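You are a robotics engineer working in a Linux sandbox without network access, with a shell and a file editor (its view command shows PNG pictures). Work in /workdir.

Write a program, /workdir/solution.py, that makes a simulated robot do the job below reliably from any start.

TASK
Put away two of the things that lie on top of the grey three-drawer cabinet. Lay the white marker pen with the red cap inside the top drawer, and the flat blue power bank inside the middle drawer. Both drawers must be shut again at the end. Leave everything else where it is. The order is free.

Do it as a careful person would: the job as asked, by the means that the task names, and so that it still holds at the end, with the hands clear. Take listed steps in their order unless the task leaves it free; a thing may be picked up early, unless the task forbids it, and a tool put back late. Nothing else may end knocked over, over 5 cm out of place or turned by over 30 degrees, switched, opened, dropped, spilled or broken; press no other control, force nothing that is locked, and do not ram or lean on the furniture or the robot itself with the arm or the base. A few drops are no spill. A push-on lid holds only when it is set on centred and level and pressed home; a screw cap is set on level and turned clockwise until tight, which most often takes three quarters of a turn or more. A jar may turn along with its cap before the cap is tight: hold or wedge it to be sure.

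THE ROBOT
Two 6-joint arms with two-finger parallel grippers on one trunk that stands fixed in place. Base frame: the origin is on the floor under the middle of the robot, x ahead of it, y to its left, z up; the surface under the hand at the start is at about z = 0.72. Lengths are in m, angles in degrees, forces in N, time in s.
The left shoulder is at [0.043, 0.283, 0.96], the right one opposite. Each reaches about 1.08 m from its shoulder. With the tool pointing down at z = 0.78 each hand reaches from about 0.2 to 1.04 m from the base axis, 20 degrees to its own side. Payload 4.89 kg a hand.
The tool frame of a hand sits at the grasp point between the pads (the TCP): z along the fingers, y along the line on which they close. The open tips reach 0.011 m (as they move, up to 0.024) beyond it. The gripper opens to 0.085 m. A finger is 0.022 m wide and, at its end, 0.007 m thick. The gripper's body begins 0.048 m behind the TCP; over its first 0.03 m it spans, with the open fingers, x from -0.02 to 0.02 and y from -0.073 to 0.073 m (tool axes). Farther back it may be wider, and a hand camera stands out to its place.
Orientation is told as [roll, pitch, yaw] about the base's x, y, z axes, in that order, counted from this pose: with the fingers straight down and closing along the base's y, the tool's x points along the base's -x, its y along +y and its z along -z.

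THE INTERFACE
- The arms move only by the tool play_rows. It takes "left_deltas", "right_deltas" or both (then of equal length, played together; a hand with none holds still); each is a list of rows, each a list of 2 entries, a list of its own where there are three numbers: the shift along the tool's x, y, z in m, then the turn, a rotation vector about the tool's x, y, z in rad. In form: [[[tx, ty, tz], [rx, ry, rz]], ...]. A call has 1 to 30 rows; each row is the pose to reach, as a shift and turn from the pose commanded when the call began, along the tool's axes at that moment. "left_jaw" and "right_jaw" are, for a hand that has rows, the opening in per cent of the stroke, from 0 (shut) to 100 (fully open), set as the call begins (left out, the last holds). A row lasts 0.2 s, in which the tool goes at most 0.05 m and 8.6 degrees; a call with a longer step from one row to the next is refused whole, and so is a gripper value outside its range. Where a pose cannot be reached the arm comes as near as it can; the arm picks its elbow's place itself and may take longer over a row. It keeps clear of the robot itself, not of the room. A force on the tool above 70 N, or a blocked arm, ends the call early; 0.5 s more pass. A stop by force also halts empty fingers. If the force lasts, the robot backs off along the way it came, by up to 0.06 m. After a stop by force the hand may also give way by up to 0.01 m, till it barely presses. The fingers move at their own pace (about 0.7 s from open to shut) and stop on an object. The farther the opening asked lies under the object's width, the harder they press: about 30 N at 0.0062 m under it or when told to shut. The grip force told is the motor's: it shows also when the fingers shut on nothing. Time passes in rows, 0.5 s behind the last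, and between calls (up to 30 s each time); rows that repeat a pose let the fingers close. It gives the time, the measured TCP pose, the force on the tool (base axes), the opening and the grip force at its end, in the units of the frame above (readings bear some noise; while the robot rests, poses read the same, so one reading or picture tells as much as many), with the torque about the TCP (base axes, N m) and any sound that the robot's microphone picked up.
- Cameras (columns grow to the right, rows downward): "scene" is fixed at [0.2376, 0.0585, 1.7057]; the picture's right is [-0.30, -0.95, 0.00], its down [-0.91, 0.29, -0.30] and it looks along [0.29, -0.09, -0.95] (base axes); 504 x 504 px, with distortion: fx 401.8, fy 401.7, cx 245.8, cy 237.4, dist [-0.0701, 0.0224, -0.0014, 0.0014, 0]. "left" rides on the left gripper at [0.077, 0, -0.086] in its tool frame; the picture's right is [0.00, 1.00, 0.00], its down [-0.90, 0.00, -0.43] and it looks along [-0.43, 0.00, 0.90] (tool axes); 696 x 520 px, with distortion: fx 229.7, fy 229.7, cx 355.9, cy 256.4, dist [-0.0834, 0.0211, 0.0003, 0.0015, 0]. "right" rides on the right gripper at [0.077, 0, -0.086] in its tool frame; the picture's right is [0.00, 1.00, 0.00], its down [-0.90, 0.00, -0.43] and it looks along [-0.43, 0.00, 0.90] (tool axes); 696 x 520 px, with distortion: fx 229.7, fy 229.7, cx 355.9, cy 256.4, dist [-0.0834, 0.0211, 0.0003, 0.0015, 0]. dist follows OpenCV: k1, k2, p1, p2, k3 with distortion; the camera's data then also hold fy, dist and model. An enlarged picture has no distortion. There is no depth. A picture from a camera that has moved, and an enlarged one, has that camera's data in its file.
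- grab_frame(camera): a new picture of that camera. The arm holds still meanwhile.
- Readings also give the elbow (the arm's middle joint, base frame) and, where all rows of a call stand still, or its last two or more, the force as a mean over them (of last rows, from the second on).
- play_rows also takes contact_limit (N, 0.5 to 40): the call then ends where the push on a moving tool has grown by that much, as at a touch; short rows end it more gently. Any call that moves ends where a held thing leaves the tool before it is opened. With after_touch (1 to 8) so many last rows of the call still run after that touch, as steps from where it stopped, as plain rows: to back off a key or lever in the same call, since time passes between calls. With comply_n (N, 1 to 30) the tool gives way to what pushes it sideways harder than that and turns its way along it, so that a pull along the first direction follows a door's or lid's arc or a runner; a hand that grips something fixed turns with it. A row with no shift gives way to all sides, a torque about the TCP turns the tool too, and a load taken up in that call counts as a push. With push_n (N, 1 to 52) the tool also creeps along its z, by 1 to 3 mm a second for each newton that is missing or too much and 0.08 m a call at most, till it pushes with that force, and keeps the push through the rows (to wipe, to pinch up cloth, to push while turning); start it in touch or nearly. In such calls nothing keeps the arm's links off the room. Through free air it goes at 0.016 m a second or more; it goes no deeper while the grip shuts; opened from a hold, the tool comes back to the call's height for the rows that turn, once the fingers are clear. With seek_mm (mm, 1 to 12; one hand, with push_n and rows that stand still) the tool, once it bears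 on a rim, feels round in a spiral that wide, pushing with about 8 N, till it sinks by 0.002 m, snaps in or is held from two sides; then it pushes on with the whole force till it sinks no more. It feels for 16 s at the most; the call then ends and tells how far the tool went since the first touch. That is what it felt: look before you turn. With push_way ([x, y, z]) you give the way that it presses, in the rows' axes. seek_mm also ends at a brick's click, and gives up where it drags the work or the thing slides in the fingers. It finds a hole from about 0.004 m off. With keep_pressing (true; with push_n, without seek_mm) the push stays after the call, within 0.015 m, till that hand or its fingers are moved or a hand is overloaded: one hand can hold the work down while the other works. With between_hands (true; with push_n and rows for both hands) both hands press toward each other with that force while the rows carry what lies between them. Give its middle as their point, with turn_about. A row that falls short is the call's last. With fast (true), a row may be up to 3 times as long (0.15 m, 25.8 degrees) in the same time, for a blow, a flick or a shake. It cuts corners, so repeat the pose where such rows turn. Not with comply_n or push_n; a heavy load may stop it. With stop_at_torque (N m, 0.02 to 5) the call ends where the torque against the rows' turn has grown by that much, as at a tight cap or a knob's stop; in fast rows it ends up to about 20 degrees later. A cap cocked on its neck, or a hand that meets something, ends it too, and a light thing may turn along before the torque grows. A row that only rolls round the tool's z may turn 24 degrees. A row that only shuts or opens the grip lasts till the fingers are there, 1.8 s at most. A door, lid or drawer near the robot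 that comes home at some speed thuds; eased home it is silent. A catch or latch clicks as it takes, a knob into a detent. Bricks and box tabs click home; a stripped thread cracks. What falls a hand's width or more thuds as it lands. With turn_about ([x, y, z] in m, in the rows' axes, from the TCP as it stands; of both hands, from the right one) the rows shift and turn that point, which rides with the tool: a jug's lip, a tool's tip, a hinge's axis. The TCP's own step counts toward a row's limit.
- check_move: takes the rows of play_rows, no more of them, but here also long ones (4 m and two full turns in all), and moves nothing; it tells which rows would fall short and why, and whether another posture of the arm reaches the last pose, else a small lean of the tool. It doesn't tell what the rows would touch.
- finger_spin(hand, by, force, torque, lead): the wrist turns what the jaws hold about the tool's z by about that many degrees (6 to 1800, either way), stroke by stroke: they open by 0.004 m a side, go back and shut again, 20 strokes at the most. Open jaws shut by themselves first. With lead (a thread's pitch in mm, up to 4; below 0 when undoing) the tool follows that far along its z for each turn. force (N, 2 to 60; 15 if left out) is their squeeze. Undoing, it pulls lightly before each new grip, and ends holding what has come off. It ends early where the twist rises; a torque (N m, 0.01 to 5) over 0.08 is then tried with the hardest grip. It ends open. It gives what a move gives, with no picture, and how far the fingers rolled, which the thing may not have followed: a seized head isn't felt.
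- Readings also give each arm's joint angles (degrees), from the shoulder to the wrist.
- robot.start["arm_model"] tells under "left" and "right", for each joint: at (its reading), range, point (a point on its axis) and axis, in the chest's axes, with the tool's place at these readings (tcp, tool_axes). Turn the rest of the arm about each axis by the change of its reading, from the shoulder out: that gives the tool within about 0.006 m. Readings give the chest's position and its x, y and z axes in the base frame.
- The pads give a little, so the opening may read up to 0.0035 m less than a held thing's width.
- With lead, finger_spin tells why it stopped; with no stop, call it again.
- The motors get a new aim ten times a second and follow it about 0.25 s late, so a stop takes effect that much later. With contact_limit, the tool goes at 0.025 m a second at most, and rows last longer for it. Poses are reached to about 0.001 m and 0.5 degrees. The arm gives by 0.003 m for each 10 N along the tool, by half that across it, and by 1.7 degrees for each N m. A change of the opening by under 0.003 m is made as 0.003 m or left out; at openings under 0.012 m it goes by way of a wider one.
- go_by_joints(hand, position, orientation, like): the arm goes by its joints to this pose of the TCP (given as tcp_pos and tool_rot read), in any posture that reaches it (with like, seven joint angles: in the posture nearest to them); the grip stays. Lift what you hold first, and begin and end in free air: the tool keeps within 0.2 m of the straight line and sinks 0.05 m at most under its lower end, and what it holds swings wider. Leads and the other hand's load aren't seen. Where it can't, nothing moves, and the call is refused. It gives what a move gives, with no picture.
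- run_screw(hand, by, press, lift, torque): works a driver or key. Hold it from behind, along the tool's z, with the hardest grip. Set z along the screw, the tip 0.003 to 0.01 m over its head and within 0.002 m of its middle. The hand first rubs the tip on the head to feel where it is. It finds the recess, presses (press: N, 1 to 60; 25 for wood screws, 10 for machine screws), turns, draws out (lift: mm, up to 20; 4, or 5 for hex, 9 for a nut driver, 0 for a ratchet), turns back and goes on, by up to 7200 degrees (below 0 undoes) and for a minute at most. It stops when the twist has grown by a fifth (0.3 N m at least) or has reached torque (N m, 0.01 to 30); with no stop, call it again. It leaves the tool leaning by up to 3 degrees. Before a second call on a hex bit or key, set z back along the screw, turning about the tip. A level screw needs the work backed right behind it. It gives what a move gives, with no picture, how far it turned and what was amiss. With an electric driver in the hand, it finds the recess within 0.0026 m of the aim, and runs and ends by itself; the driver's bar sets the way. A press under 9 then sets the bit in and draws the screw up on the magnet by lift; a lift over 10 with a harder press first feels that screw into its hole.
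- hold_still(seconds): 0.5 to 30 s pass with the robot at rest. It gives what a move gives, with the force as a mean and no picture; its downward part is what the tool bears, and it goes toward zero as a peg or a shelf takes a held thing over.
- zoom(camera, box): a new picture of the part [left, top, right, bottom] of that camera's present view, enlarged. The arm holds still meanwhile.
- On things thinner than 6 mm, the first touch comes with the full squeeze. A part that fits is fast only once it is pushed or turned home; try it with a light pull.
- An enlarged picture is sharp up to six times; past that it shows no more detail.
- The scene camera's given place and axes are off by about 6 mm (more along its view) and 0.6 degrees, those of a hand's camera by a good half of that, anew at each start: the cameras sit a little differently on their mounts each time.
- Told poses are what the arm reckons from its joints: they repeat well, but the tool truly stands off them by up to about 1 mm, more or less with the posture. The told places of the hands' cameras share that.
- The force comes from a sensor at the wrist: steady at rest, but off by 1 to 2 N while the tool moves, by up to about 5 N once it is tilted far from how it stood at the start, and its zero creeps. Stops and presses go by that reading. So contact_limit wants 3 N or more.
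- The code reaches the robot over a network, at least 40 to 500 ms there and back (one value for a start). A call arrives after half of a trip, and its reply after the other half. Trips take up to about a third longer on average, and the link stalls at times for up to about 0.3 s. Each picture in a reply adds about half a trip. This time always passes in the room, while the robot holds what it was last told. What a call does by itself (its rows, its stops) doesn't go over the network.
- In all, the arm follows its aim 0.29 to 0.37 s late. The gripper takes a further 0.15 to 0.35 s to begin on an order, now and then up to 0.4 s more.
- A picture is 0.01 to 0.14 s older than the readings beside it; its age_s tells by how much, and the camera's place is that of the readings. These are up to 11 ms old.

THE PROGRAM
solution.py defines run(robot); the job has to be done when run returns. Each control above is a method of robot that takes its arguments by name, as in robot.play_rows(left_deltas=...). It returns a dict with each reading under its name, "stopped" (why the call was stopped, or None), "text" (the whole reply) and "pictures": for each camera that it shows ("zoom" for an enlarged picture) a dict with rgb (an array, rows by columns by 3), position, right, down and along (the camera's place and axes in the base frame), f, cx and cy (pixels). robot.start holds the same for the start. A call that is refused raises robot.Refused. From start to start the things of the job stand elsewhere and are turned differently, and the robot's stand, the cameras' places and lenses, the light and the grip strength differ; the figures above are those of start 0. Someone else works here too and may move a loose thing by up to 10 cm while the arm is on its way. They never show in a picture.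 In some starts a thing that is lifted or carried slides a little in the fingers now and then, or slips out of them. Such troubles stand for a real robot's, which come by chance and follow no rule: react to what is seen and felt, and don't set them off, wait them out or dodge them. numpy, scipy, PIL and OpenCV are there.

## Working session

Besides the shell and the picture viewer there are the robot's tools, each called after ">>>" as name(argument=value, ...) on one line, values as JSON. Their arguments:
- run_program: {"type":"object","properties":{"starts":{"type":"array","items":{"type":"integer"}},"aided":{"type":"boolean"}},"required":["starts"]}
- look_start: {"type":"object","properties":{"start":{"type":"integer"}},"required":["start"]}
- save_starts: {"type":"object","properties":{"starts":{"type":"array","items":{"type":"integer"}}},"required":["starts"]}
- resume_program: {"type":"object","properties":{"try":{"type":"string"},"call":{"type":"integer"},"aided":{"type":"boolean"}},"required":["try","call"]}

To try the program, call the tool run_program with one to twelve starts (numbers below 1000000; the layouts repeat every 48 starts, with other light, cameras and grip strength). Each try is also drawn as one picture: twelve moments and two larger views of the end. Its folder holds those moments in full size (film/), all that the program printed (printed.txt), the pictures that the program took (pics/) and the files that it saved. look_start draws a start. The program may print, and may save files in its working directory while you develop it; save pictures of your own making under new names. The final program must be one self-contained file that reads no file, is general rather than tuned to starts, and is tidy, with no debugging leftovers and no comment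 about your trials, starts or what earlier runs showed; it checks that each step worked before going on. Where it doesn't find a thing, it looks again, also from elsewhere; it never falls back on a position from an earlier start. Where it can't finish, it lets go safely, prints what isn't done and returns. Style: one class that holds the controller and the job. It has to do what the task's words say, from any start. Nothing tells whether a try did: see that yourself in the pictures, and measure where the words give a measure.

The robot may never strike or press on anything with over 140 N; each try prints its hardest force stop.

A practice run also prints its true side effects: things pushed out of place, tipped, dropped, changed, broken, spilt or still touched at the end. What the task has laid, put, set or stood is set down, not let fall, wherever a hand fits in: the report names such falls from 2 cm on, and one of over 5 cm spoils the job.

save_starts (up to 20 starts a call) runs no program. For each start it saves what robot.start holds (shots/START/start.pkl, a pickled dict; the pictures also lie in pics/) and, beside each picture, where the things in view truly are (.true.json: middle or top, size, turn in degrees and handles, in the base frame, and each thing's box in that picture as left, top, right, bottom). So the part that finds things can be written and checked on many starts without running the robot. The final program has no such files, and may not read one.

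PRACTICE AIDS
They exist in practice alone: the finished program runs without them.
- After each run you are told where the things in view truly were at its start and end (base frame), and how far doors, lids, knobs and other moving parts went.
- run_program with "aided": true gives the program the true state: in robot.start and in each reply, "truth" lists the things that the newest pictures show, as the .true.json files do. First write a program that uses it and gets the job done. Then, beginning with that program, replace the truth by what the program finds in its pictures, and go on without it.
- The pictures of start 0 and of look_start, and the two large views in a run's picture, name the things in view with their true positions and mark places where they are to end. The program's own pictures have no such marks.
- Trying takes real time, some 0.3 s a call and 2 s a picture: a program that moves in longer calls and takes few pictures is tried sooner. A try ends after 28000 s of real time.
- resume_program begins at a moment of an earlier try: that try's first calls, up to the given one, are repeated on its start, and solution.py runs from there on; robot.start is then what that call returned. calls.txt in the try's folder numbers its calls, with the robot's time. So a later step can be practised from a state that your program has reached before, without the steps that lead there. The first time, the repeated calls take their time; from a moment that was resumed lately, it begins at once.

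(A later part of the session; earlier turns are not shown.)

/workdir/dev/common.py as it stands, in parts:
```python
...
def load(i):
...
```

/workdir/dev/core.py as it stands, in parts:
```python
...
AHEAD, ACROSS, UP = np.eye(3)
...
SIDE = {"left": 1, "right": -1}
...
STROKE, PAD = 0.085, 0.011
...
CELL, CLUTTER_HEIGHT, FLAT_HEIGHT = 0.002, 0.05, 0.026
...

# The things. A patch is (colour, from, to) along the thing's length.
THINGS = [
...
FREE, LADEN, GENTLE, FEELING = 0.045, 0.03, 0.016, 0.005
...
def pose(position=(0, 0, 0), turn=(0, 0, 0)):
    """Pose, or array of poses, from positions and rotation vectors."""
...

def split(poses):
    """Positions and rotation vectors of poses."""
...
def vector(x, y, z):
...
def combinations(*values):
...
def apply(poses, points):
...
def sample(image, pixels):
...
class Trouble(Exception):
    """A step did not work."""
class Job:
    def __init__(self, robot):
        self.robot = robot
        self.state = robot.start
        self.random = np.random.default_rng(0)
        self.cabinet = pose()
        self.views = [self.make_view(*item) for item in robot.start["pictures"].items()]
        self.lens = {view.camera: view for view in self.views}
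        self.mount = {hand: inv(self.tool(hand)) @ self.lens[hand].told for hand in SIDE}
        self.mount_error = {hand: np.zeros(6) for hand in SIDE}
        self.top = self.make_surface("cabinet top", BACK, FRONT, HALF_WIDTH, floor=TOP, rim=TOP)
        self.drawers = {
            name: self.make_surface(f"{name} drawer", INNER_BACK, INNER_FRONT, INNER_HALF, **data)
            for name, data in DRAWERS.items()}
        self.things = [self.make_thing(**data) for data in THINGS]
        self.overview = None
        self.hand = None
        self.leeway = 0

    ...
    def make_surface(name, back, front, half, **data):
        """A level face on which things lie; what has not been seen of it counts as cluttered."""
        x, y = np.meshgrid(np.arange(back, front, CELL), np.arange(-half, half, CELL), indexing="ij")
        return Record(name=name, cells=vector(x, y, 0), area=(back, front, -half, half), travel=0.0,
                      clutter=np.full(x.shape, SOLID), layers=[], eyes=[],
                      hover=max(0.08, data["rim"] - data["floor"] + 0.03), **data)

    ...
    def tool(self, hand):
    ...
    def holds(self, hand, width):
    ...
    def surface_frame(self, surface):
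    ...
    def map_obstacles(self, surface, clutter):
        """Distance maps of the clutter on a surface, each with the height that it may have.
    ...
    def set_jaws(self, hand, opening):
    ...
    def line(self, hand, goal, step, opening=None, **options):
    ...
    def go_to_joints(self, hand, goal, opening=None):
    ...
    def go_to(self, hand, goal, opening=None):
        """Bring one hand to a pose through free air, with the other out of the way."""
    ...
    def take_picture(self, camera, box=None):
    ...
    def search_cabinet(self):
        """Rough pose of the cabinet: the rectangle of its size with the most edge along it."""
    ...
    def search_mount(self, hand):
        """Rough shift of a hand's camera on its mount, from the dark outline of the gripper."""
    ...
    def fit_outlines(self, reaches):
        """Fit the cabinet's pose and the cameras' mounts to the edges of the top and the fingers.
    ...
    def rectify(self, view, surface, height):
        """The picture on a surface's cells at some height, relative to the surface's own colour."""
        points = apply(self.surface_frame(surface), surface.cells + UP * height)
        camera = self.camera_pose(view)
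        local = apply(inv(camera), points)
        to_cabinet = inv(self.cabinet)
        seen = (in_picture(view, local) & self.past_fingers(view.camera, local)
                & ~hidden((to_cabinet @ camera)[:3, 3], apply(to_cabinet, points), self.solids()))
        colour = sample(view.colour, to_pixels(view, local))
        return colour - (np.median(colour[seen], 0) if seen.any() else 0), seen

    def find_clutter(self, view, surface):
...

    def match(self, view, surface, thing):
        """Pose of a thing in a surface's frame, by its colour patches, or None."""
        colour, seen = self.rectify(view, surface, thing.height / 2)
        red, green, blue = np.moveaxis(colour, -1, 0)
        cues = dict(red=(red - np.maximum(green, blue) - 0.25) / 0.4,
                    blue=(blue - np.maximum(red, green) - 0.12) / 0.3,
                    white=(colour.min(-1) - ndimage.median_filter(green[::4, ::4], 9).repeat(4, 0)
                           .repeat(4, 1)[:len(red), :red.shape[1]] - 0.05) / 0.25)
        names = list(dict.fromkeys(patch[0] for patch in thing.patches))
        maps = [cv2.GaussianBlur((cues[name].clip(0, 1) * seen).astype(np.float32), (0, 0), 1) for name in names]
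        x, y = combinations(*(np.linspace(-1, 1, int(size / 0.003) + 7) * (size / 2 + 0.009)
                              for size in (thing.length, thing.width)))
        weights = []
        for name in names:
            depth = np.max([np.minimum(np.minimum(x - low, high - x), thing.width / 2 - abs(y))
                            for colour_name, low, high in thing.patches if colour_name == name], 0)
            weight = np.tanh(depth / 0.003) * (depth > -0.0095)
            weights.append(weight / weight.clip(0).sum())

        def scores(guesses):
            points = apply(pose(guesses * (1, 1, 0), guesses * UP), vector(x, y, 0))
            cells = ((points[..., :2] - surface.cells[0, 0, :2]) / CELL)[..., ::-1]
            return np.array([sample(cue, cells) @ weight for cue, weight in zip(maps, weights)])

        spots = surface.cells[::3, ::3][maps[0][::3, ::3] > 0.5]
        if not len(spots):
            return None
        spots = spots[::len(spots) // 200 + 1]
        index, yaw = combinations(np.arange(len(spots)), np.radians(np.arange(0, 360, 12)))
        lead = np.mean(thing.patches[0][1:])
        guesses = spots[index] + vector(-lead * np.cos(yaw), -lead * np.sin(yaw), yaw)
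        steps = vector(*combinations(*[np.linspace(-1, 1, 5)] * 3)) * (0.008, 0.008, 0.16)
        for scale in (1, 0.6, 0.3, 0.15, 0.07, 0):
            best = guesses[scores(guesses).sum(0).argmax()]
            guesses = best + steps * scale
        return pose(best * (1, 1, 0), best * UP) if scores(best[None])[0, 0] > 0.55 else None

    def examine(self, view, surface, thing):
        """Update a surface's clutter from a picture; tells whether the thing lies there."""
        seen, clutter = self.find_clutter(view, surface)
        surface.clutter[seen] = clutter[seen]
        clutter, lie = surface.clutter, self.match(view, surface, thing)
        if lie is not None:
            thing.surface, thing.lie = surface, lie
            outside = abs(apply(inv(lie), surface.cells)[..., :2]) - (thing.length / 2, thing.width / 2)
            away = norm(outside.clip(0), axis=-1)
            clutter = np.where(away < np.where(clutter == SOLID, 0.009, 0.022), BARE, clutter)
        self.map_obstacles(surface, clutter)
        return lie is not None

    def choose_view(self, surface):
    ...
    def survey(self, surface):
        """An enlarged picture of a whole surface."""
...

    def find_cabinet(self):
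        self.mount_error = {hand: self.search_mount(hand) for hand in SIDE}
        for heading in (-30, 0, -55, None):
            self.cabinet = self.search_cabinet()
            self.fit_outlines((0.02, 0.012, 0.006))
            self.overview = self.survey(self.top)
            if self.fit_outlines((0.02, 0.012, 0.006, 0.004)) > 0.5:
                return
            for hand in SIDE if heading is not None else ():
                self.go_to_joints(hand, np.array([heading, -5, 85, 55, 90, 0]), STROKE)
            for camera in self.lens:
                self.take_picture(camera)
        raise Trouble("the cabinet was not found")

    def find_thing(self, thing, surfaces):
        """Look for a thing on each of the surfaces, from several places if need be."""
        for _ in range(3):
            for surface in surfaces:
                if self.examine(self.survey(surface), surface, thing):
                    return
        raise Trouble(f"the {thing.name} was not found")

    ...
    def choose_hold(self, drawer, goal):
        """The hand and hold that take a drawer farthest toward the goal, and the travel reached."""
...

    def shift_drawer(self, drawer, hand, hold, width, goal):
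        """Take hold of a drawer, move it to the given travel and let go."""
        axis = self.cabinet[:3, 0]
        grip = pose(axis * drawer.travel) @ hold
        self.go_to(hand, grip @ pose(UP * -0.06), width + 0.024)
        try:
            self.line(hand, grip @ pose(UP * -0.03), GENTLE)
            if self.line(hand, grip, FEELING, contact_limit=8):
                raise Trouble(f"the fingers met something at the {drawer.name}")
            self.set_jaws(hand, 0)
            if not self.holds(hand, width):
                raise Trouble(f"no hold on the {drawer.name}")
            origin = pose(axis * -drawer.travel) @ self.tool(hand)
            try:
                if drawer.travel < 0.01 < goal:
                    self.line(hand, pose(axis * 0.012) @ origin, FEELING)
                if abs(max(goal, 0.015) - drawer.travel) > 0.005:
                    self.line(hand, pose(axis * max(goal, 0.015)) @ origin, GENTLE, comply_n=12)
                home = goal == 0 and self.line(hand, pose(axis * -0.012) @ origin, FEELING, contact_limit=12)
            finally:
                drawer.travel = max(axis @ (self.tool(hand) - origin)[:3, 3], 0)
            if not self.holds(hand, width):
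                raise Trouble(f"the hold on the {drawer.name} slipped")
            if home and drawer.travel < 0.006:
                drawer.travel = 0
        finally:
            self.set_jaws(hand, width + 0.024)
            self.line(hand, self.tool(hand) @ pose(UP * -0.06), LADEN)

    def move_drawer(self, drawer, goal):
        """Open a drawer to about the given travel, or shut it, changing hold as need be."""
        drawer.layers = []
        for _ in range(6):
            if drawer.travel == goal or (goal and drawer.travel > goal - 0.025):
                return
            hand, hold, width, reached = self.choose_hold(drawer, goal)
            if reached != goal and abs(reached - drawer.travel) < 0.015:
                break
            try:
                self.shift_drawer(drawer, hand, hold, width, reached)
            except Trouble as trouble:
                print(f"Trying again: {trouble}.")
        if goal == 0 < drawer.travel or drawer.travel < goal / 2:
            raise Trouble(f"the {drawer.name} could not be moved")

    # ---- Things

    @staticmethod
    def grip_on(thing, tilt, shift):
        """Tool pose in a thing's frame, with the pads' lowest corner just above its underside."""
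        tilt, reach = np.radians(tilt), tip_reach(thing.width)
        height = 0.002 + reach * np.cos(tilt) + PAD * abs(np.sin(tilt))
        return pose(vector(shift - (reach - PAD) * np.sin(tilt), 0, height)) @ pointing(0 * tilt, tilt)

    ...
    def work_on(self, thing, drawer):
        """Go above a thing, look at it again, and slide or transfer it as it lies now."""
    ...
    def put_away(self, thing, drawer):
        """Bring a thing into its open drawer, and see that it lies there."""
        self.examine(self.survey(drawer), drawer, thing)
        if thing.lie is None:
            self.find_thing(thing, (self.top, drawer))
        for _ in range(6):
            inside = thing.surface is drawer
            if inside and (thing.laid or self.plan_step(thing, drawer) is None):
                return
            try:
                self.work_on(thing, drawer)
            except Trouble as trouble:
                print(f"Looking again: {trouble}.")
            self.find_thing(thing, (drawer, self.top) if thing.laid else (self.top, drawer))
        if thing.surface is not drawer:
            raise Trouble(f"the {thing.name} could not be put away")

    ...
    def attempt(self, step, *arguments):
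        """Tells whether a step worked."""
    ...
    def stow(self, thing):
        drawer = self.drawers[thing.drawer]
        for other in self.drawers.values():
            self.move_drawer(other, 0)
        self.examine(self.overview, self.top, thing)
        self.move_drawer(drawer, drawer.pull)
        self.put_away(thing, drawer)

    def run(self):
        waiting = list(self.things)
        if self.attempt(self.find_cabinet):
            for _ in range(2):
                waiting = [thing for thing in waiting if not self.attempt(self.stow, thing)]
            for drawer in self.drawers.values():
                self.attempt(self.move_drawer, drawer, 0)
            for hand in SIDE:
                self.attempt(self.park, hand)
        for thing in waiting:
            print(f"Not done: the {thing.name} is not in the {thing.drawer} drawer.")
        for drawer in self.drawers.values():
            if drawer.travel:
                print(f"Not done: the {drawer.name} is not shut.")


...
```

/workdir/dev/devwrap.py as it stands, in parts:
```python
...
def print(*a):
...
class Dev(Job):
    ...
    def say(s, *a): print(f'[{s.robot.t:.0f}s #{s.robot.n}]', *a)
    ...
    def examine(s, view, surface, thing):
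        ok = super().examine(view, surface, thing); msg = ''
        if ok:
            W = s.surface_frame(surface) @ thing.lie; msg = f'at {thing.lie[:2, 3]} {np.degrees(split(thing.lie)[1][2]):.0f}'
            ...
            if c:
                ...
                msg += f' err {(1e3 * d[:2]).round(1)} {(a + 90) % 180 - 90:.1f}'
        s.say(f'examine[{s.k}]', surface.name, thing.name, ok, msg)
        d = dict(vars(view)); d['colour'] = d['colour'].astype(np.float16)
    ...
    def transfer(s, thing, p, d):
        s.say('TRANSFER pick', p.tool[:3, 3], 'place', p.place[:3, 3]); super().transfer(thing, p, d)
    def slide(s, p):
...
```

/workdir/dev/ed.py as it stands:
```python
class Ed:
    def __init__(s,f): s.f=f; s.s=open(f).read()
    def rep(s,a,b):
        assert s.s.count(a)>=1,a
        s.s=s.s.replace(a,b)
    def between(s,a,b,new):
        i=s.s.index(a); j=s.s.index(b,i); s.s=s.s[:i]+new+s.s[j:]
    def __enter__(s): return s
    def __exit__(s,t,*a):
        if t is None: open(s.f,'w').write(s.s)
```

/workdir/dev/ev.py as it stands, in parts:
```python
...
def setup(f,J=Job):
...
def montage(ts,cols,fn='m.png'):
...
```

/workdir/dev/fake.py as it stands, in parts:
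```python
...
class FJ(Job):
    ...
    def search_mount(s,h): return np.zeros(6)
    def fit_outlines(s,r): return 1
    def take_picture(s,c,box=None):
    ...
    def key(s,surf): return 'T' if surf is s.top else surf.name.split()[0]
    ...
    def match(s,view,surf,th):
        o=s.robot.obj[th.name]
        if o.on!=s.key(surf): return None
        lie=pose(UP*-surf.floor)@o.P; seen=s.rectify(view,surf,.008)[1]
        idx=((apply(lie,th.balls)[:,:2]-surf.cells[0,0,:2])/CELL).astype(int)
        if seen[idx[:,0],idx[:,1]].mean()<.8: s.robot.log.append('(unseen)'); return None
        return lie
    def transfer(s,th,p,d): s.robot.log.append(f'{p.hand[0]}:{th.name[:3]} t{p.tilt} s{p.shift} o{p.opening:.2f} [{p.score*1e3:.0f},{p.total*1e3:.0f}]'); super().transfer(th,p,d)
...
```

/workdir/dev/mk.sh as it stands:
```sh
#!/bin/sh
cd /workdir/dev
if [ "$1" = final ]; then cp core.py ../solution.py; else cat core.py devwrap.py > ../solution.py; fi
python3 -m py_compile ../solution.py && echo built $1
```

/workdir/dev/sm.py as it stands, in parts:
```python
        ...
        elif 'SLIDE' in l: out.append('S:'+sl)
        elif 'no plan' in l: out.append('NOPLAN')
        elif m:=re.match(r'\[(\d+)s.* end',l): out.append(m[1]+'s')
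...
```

```bash
cd /workdir/dev && export OMP_NUM_THREADS=1 OPENBLAS_NUM_THREADS=1 && python3 - <<'E'
from ed import Ed
with Ed('core.py') as e:
    e.rep('''        return colour - (np.median(colour[seen], 0) if seen.any() else 0), seen
''','''        grey = seen & (np.ptp(colour, axis=-1) < 0.3)
        return colour - (np.median(colour[grey], 0) if grey.any() else 0), seen
''')
    e.between('    def match(self','    def examine(self','''    def match(self, view, surface, thing):
        """Pose of a thing in a surface's frame, by its colour patches, and how well these fit."""
        colour, seen = self.rectify(view, surface, thing.height / 2)
        seen = ndimage.binary_erosion(seen).astype(np.float32)
        red, green, blue = np.moveaxis(colour, -1, 0)
        around = cv2.resize(ndimage.median_filter(green[::4, ::4], 9), green.shape[::-1])
        cues = dict(red=(red - np.maximum(green, blue) - 0.2) / 0.35,
                    blue=(blue - np.maximum(red, green) - 0.1) / 0.25,
                    white=(colour.min(-1) - around - 0.03) / 0.2)
        x, y = combinations(*(np.linspace(-1, 1, int(size / 0.003) + 7) * (size / 2 + 0.009)
                              for size in (thing.length, thing.width)))
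        maps, weights = [], []
        for name, spans in thing.patches.items():
            depth = np.max([np.minimum(x - low, high - x) for low, high in spans], 0)
            depth = np.minimum(depth, thing.width / 2 - abs(y))
            weight = np.tanh(depth / 0.003) * (depth > -0.0095)
            weights.append(weight / weight.clip(0).sum())
            maps.append(cv2.GaussianBlur((cues[name].clip(0, 1) - 0.5) * seen, (0, 0), 1))

        def under(field, guesses):
            points = apply(pose(guesses * (1, 1, 0), guesses * UP), vector(x, y, 0))
            return sample(field, ((points[..., :2] - surface.cells[0, 0, :2]) / CELL)[..., ::-1])

        spots = surface.cells[::3, ::3][maps[0][::3, ::3] > 0]
        if not len(spots):
            return None, 0
        spots = spots[::len(spots) // 200 + 1]
        index, yaw = combinations(np.arange(len(spots)), np.radians(np.arange(0, 360, 12)))
        lead = x @ weights[0].clip(0)
        guesses = spots[index] + vector(-lead * np.cos(yaw), -lead * np.sin(yaw), yaw)
        steps = vector(*combinations(*[np.linspace(-1, 1, 5)] * 3)) * (0.008, 0.008, 0.16)
        for scale in (1, 1, 0.6, 0.3, 0.15, 0.07, 0):
            best = guesses[sum(under(cue, guesses) @ weight
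                               for cue, weight in zip(maps, weights)).argmax()]
            guesses = best + steps * scale
        visible = under(seen, best[None])[0]
        filled = (under(maps[0], best[None])[0] + visible / 2) @ weights[0]
        return pose(best * (1, 1, 0), best * UP), filled / max(visible @ weights[0].clip(0), 0.75)

''')
    e.rep('''        clutter, lie = surface.clutter, self.match(view, surface, thing)
        if lie is not None:
''','''        clutter, (lie, fit) = surface.clutter, self.match(view, surface, thing)
        if fit > thing.least_fit:
''')
    e.rep('''        self.map_obstacles(surface, clutter)
        return lie is not None
''','''        self.map_obstacles(surface, clutter)
        return fit > thing.least_fit
''')
    e.between('# The things.','TILTS =','''# The things. Patches give the stretches that each colour takes along a thing's length.
THINGS = [
    dict(name="marker", drawer="top", size=(0.135, 0.018, 0.018), opening=0.04, least_fit=0.3,
         patches=dict(red=[(0.0205, 0.0675), (-0.0675, -0.061)], white=[(-0.061, 0.0205)]),
         shifts=(-0.04, -0.02, 0, 0.02, 0.04), skews=(0, 15, 30, 42, 52), slides=False),
    dict(name="power bank", drawer="middle", size=(0.14, 0.068, 0.016), opening=STROKE,
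         least_fit=0.6, patches=dict(blue=[(-0.07, 0.07)]), shifts=(0,), skews=(0,), slides=True)]
''')
E
cat > ms.py <<'E'
from ev import *
from multiprocessing import Pool
def one(f):
    j,v,s,th,dd=setup(f); out=[]
    for th in j.things:
        if s is not j.top and s is not j.drawers[th.drawer]: continue
        lie,fit=j.match(v,s,th); F=j.surface_frame(s); err=None
        c=[t for t in v.truth or [] if t['name']=={'marker':'marker pen'}.get(th.name,th.name) and abs(t['centre'][2]-F[2,3])<.03]
        if s is j.drawers['top'] and lie is not None: c=[t for t in c if norm((inv(F)@np.r_[t['centre'],1])[:2]-(-.383,.048))>.02]
        if c and lie is not None:
            W=F@lie; t=min(c,key=lambda t:norm(t['centre']-W[:3,3])); a=t['yaw']+(90 if th.slides else 0)-np.degrees(split(W)[1][2])
            err=np.r_[1e3*(inv(W)@np.r_[t['centre'],1])[:2],(a+90)%180-90]
        out.append((f[-16:-4],th.name,s.name,fit,bool(c),err))
    return out
if __name__=='__main__':
  with Pool(2) as p: R=sum(p.map(one,sorted(glob.glob(f'../runs/{sys.argv[1]}_start*/e*.pkl'))),[])
  for n in('marker','power bank'):
    pos=sorted([r for r in R if r[1]==n and r[4]],key=lambda r:r[3]); neg=sorted([r for r in R if r[1]==n and not r[4]],key=lambda r:-r[3])
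    print(n,len(pos),len(neg),'median pos',np.median([r[3] for r in pos]))
    for r in pos[:9]: print('  pos',r[0],r[2],f'{r[3]:.2f}',r[5])
    for r in neg[:5]: print('  neg',r[0],r[2],f'{r[3]:.2f}')
    lim=[t['least_fit'] for t in THINGS if t['name']==n][0]; ok=[r for r in pos if r[3]>lim]
    E=np.array([r[5] for r in ok]); print('  rms',np.sqrt((E**2).mean(0)))
    for r in ok:
        if abs(r[5][:2]).max()>6 or abs(r[5][2])>3: print('  big',r[0],r[2],f'{r[3]:.2f}',r[5])
E
python3 ms.py '00[67]'
```

```text
marker 83 46 median pos 0.7597041495991577
  pos 6_start0/e01 top drawer 0.00 None
  pos 6_start2/e01 top drawer 0.00 None
  pos 6_start9/e01 top drawer 0.00 None
  pos start483/e01 top drawer 0.00 None
  pos start487/e01 top drawer 0.00 None
  pos start494/e01 top drawer 0.00 None
  pos start496/e01 top drawer 0.00 None
  pos start499/e01 top drawer 0.00 None
  pos start502/e01 top drawer 0.00 None
  neg 6_start0/e06 cabinet top 0.00
  neg 6_start0/e07 cabinet top 0.00
  neg 6_start0/e08 cabinet top 0.00
  neg 6_start2/e07 cabinet top 0.00
  neg 6_start9/e06 cabinet top 0.00
  rms [11.23   2.516  0.802]
  big start487/e04 top drawer 0.72 [89.438  1.914 -0.724]
power bank 111 16 median pos 0.957711736388009
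  pos 6_start9/e02 cabinet top 0.00 None
  pos start494/e02 cabinet top 0.00 None
  pos start505/e02 cabinet top 0.00 None
  pos start509/e02 cabinet top 0.00 None
  pos start496/e02 cabinet top 0.06 [19.63  14.899 20.52 ]
  pos 6_start2/e03 cabinet top 0.14 [-66.627 111.951  37.339]
  pos start525/e02 cabinet top 0.19 [-13.996  36.737  68.394]
  pos start513/e02 cabinet top 0.19 [-41.041  40.784 -80.137]
  pos start483/e02 cabinet top 0.21 [ 288.697 -133.202   32.013]
  neg 6_start0/e05 middle drawer 0.00
  neg 6_start2/e06 middle drawer 0.00
  neg 6_start9/e05 middle drawer 0.00
  neg start483/e05 middle drawer 0.00
  neg start483/e08 middle drawer 0.00
  rms [2.29  2.185 1.017]
  big start487/e02 cabinet top 0.65 [-4.014  4.207 -5.741]
  big start502/e02 cabinet top 0.74 [-2.389  5.885 -3.382]
  big start483/e19 cabinet top 0.79 [ 3.84  -4.14  -3.987]
```

```bash
cd /workdir/dev && cat > mv.py <<'E'
from ev import *
ts=[]
for f in sys.argv[1:]:
    j,v,s,th,d=setup(f); col,seen=j.rectify(v,s,.009); lie=d['lie']
    c=((lie[:2,3]-s.cells[0,0,:2])/CELL).astype(int); im=np.pad((np.exp(col)*150).clip(0,255).astype(np.uint8),((60,60),(60,60),(0,0)))[c[0]:c[0]+120,c[1]:c[1]+120]
    ts.append(cv2.resize(im,None,fx=2.5,fy=2.5,interpolation=cv2.INTER_CUBIC))
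montage(ts,5)
E
R=../runs/007_start; python3 mv.py ${R}487/e0{4,5,6}.pkl ${R}{483,494,496,499,502,505,509,513,514,525}/e03.pkl ${R}506/e07.pkl ../runs/006_start2/e04.pkl
```

```text
(no output)
```

View /workdir/dev/m.png

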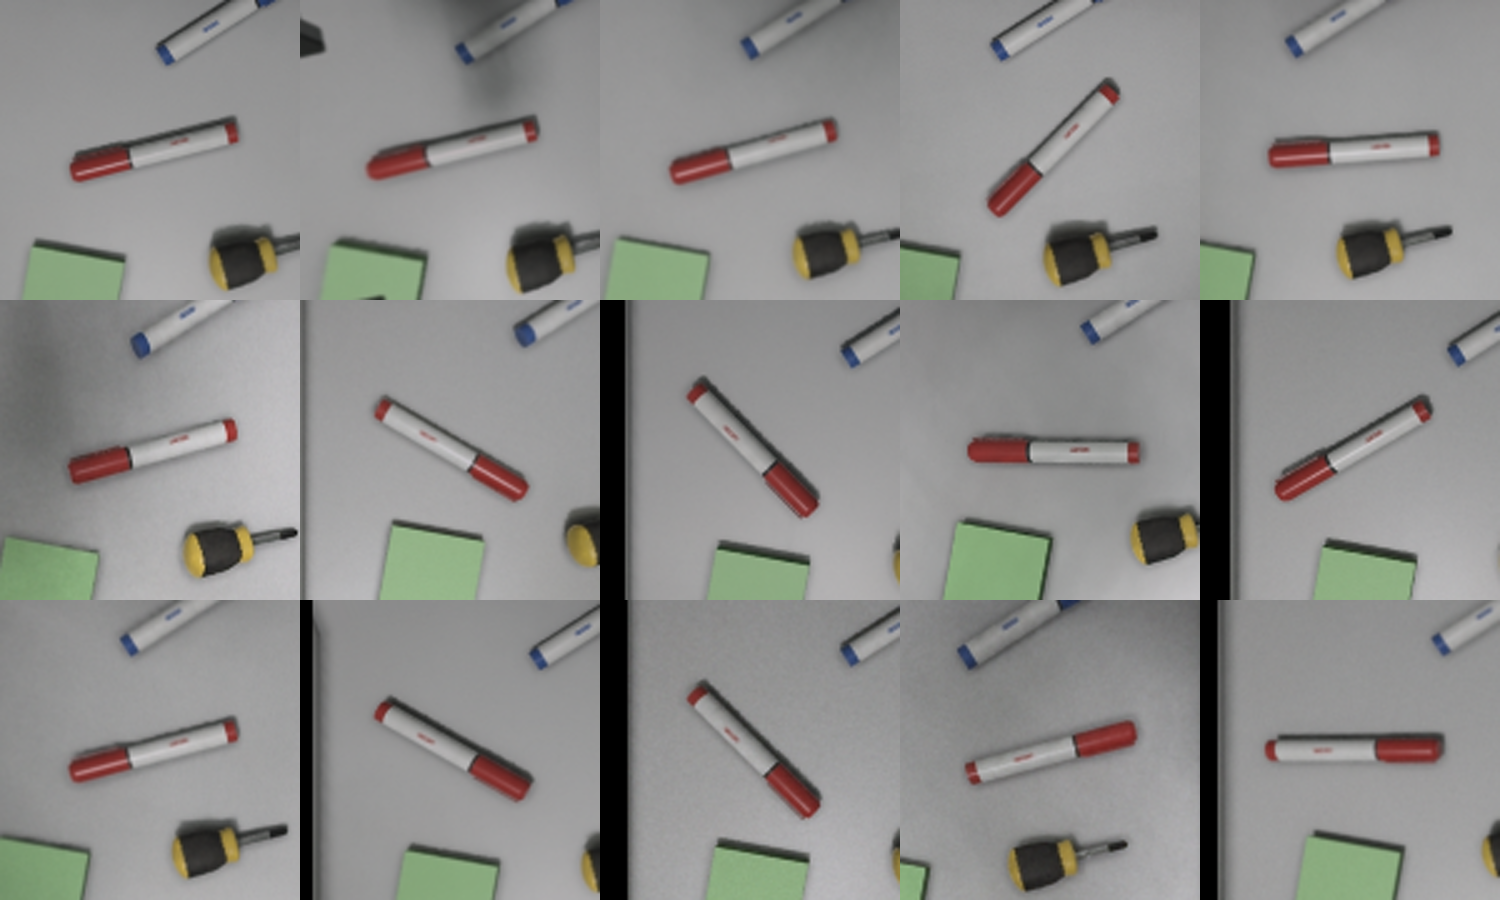

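```bash
cd /workdir/dev && export OMP_NUM_THREADS=1 OPENBLAS_NUM_THREADS=1 && python3 - <<'E'
from ed import Ed
with Ed('core.py') as e:
    e.rep('white=(colour.min(-1) - around - 0.03) / 0.2)','white=(colour.min(-1) - around + 0.25) / 0.6)')
    e.between('        spots = surface.cells[::3, ::3][maps[0]','        visible = under(seen','''        def score(guesses):
            return sum(under(cue, guesses) @ weight for cue, weight in zip(maps, weights))

        def refine(guesses):
            steps = vector(*combinations(*[np.linspace(-1, 1, 5)] * 3)) * (0.006, 0.006, 0.12)
            for scale in (1, 1, 0.5, 0.25, 0.1):
                guesses = guesses[score(guesses).argmax()] + steps * scale
            return guesses[score(guesses).argmax()]

        spots = surface.cells[::3, ::3][maps[0][::3, ::3] > 0]
        if not len(spots):
            return None, 0
        spots = spots[::len(spots) // 150 + 1]
        yaw, index = combinations(np.radians(np.arange(0, 360, 10)), np.arange(len(spots)))
        lead = x @ weights[0].clip(0)
        guesses = spots[index] + vector(-lead * np.cos(yaw), -lead * np.sin(yaw), yaw)
        guesses = np.array([refine(sector) for sector in np.split(guesses, 6)])
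        best = guesses[score(guesses).argmax()]
''')
    e.rep('''max(visible @ weights[0].clip(0), 0.75)''','''max(visible @ weights[0].clip(0), 0.9)''')
    # always look afresh
    e.rep('''        self.overview = None
''','')
    e.rep('''            self.overview = self.survey(self.top)
''','''            self.survey(self.top)
''')
    e.rep('''        self.examine(self.overview, self.top, thing)
''','')
    e.rep('''        self.examine(self.survey(drawer), drawer, thing)
        if thing.lie is None:
            self.find_thing(thing, (self.top, drawer))
''','''        self.find_thing(thing, (drawer, self.top))
''')
with Ed('ms.py') as e:
    e.rep("if s is j.drawers['top'] and lie is not None:","if s is j.drawers['top']:")
with Ed('fake.py') as e:
    e.rep("if o.on!=s.key(surf): return None","if o.on!=s.key(surf): return None,0")
    e.rep("s.robot.log.append('(unseen)'); return None\n        return lie","s.robot.log.append('(unseen)'); return None,0\n        return lie,1")
E
time python3 ms.py '00[67]'
```

```text
marker 68 61 median pos 0.7616289208414875
  pos start506/e02 cabinet top 0.58 [-3.777 -2.797 -0.413]
  pos start506/e04 cabinet top 0.58 [-3.46  -2.822 -0.07 ]
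  pos start506/e06 cabinet top 0.58 [-3.46  -2.822 -0.07 ]
  pos start506/e05 cabinet top 0.67 [-3.667  1.679 -0.211]
  pos 6_start2/e00 cabinet top 0.69 [ 3.675  1.418 -1.148]
  pos 6_start2/e05 cabinet top 0.69 [ 3.675  1.418 -1.148]
  pos 6_start2/e02 cabinet top 0.69 [ 2.089  1.38  -2.038]
  pos start487/e04 top drawer 0.70 [-0.811 -4.988  2.268]
  pos start487/e00 cabinet top 0.71 [ 5.607  1.302 -0.763]
  neg 6_start0/e01 top drawer 0.00
  neg 6_start0/e06 cabinet top 0.00
  neg 6_start0/e07 cabinet top 0.00
  neg 6_start0/e08 cabinet top 0.00
  neg 6_start2/e01 top drawer 0.00
  rms [2.873 2.7   1.108]
power bank 111 16 median pos 0.9573517395664868
  pos 6_start9/e02 cabinet top 0.00 None
  pos start494/e02 cabinet top 0.00 None
  pos start505/e02 cabinet top 0.00 None
  pos start509/e02 cabinet top 0.00 None
  pos start496/e02 cabinet top 0.05 [18.782 15.137 20.525]
  pos 6_start2/e03 cabinet top 0.12 [-66.817 111.816  37.43 ]
  pos start513/e02 cabinet top 0.16 [-40.546  40.955 -80.205]
  pos start525/e02 cabinet top 0.16 [ 16.376  39.333 -69.992]
  pos start483/e02 cabinet top 0.17 [-288.804  132.947   32.077]
  neg 6_start0/e05 middle drawer 0.00
  neg 6_start2/e06 middle drawer 0.00
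  neg 6_start9/e05 middle drawer 0.00
  neg start483/e05 middle drawer 0.00
  neg start483/e08 middle drawer 0.00
  rms [2.262 2.15  0.846]
  big start502/e02 cabinet top 0.62 [-2.44   5.853 -3.153]
  big start483/e19 cabinet top 0.66 [ 4.158 -4.096 -3.969]
real	0m43.365s
user	1m18.450s
sys	0m4.989s
```

```bash
cd /workdir/dev && export OMP_NUM_THREADS=1 OPENBLAS_NUM_THREADS=1 && python3 - <<'E'
from ed import Ed
with Ed('core.py') as e:
    e.rep('''        self.find_thing(thing, (drawer, self.top))
''','''        self.examine(self.survey(drawer), drawer, thing)
        self.find_thing(thing, (self.top, drawer))
''')
    e.between('    def find_cabinet(self','    def find_thing(','''    def confirm_cabinet(self):
        """Look at the top from another place; tells whether its outline is where it should be."""
        self.survey(self.top)
        return self.fit_outlines((0.02, 0.012, 0.006, 0.004)) > 0.5

    def find_cabinet(self):
        self.mount_error = {hand: self.search_mount(hand) for hand in SIDE}
        for heading in (None, -30, 0, -55):
            if heading is not None:
                for hand in SIDE:
                    self.go_to_joints(hand, np.array([heading, -5, 85, 55, 90, 0]), STROKE)
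                for camera in self.lens:
                    self.take_picture(camera)
            self.cabinet = self.search_cabinet()
            self.fit_outlines((0.02, 0.012, 0.006))
            if self.confirm_cabinet() and self.confirm_cabinet():
                return
        raise Trouble("the cabinet was not found")

''')
    e.between('    def shift_drawer(self','    # ---- Things','''    def shift_drawer(self, drawer, hand, hold, width, goal):
        """Take hold of a drawer, move it to the given travel and let go."""
        axis = self.cabinet[:3, 0]
        grip = pose(axis * drawer.travel) @ hold
        self.go_to(hand, grip @ pose(UP * -0.06), width + 0.024)
        try:
            self.line(hand, grip @ pose(UP * -0.03), GENTLE)
            if self.line(hand, grip, FEELING, contact_limit=8):
                raise Trouble(f"the fingers met something at the {drawer.name}")
            self.set_jaws(hand, 0)
            if not self.holds(hand, width):
                raise Trouble(f"no hold on the {drawer.name}")
            self.run_drawer(drawer, hand, width, goal)
        finally:
            self.set_jaws(hand, width + 0.024)
            self.line(hand, self.tool(hand) @ pose(UP * -0.06), LADEN)

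    def run_drawer(self, drawer, hand, width, goal):
        """Move a held drawer along its runners, slowly out of its catch and slowly home."""
        axis, ajar = self.cabinet[:3, 0], 0.02
        origin = pose(axis * -drawer.travel) @ self.tool(hand)
        was_shut, drawer.shut = drawer.shut, False
        try:
            if was_shut:
                self.line(hand, pose(axis * 0.012) @ origin, FEELING)
            if goal or drawer.travel > ajar:
                self.line(hand, pose(axis * max(goal, ajar)) @ origin, GENTLE, comply_n=12)
            touched = not goal and self.line(hand, pose(axis * -ajar) @ origin, FEELING, contact_limit=12)
        finally:
            drawer.travel = max(axis @ (self.tool(hand) - origin)[:3, 3], 0)
        if not self.holds(hand, width):
            raise Trouble(f"the hold on the {drawer.name} slipped")
        if touched and (drawer.travel < 0.005 or "heard: click" in self.state["text"]):
            drawer.travel, drawer.shut = 0.0, True

    def move_drawer(self, drawer, goal):
        """Open a drawer to about the given travel, or shut it, changing hold as need be."""
        drawer.layers = []
        for _ in range(6):
            if drawer.travel > goal - 0.025 if goal else drawer.shut:
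                return
            hand, hold, width, reached = self.choose_hold(drawer, goal)
            if reached != goal and abs(reached - drawer.travel) < 0.015:
                break
            if not self.attempt(self.shift_drawer, drawer, hand, hold, width, reached):
                self.confirm_cabinet()
        if not (drawer.travel > goal / 2 if goal else drawer.shut):
            raise Trouble(f"the {drawer.name} could not be moved")

''')
    e.rep('area=(back, front, -half, half), travel=0.0,','area=(back, front, -half, half), travel=0.0, shut=True,')
    e.rep('''            if drawer.travel:
                print(f"Not done''','''            if not drawer.shut:
                print(f"Not done''')
    e.rep('''            try:
                self.work_on(thing, drawer)
            except Trouble as trouble:
                print(f"Looking again: {trouble}.")
''','''            self.attempt(self.work_on, thing, drawer)
''')
with Ed('devwrap.py') as e:
    e.rep("s.say('TRANSFER pick', p.tool[:3, 3], 'place', p.place[:3, 3]);","s.say('TRANSFER pick', p.tool[:3, 3], 'place', p.place[:3, 3]); s.planned = inv(s.surface_frame(d)) @ p.place @ inv(s.grip_on(thing, p.tilt, p.shift));")
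    e.rep("        s.say(f'examine[{s.k}]'","""            if thing.laid and surface is not s.top:
                o = inv(s.planned) @ thing.lie; s.say('laid off', (1e3 * o[:2, 3]).round(), round((np.degrees(split(o)[1][2]) + 90) % 180 - 90))
        s.say(f'examine[{s.k}]'""")
with Ed('sm.py') as e:
    e.rep("        elif 'no plan' in l","""        elif m:=re.search(r'laid off \\[(.*?)\\] (\\S+)',l): out.append('off('+','.join(f'{float(x):.0f}' for x in m[1].split())+','+m[2]+')')
        elif 'no plan' in l""")
with Ed('fake.py') as e:
    e.rep("    def fit_outlines(s,r): return 1","    def fit_outlines(s,r): return 1")
E
grep -c "heard: click" ../runs/007_start*/log.txt | cut -d: -f2 | tr '\n' ' '; timeout 500 python3 fake.py 0 3 14 && ./mk.sh
```

```text
2 2 2 2 2 2 2 2 2 2 2 2 3/0 ok t265 c101 p10 cpu10 l:bar 0.34 r:mar t0 s0.0 o0.04 [12,41] @-0.27,-0.10 l:bar 0.00 l:bar 0.33 l:pan 0.42 r:pow t30 s0 o0.09 [-5,-2] @-0.26,-0.10 l:pan 0.10 l:bar 0.00 
14/0 ok t289 c121 p12 cpu11 l:bar 0.17 l:pan 0.34 l:mar t-40 s0.02 o0.04 [6,33] @-0.26,0.02 l:pan 0.06 l:bar 0.00 l:bar 0.15 l:pan 0.35 l:SLIDE 0.03 tilt30 l:pow t-10 s0 o0.09 [11,28] @-0.26,-0.10 l:pan 0.10 l:bar 0.00 
built
```

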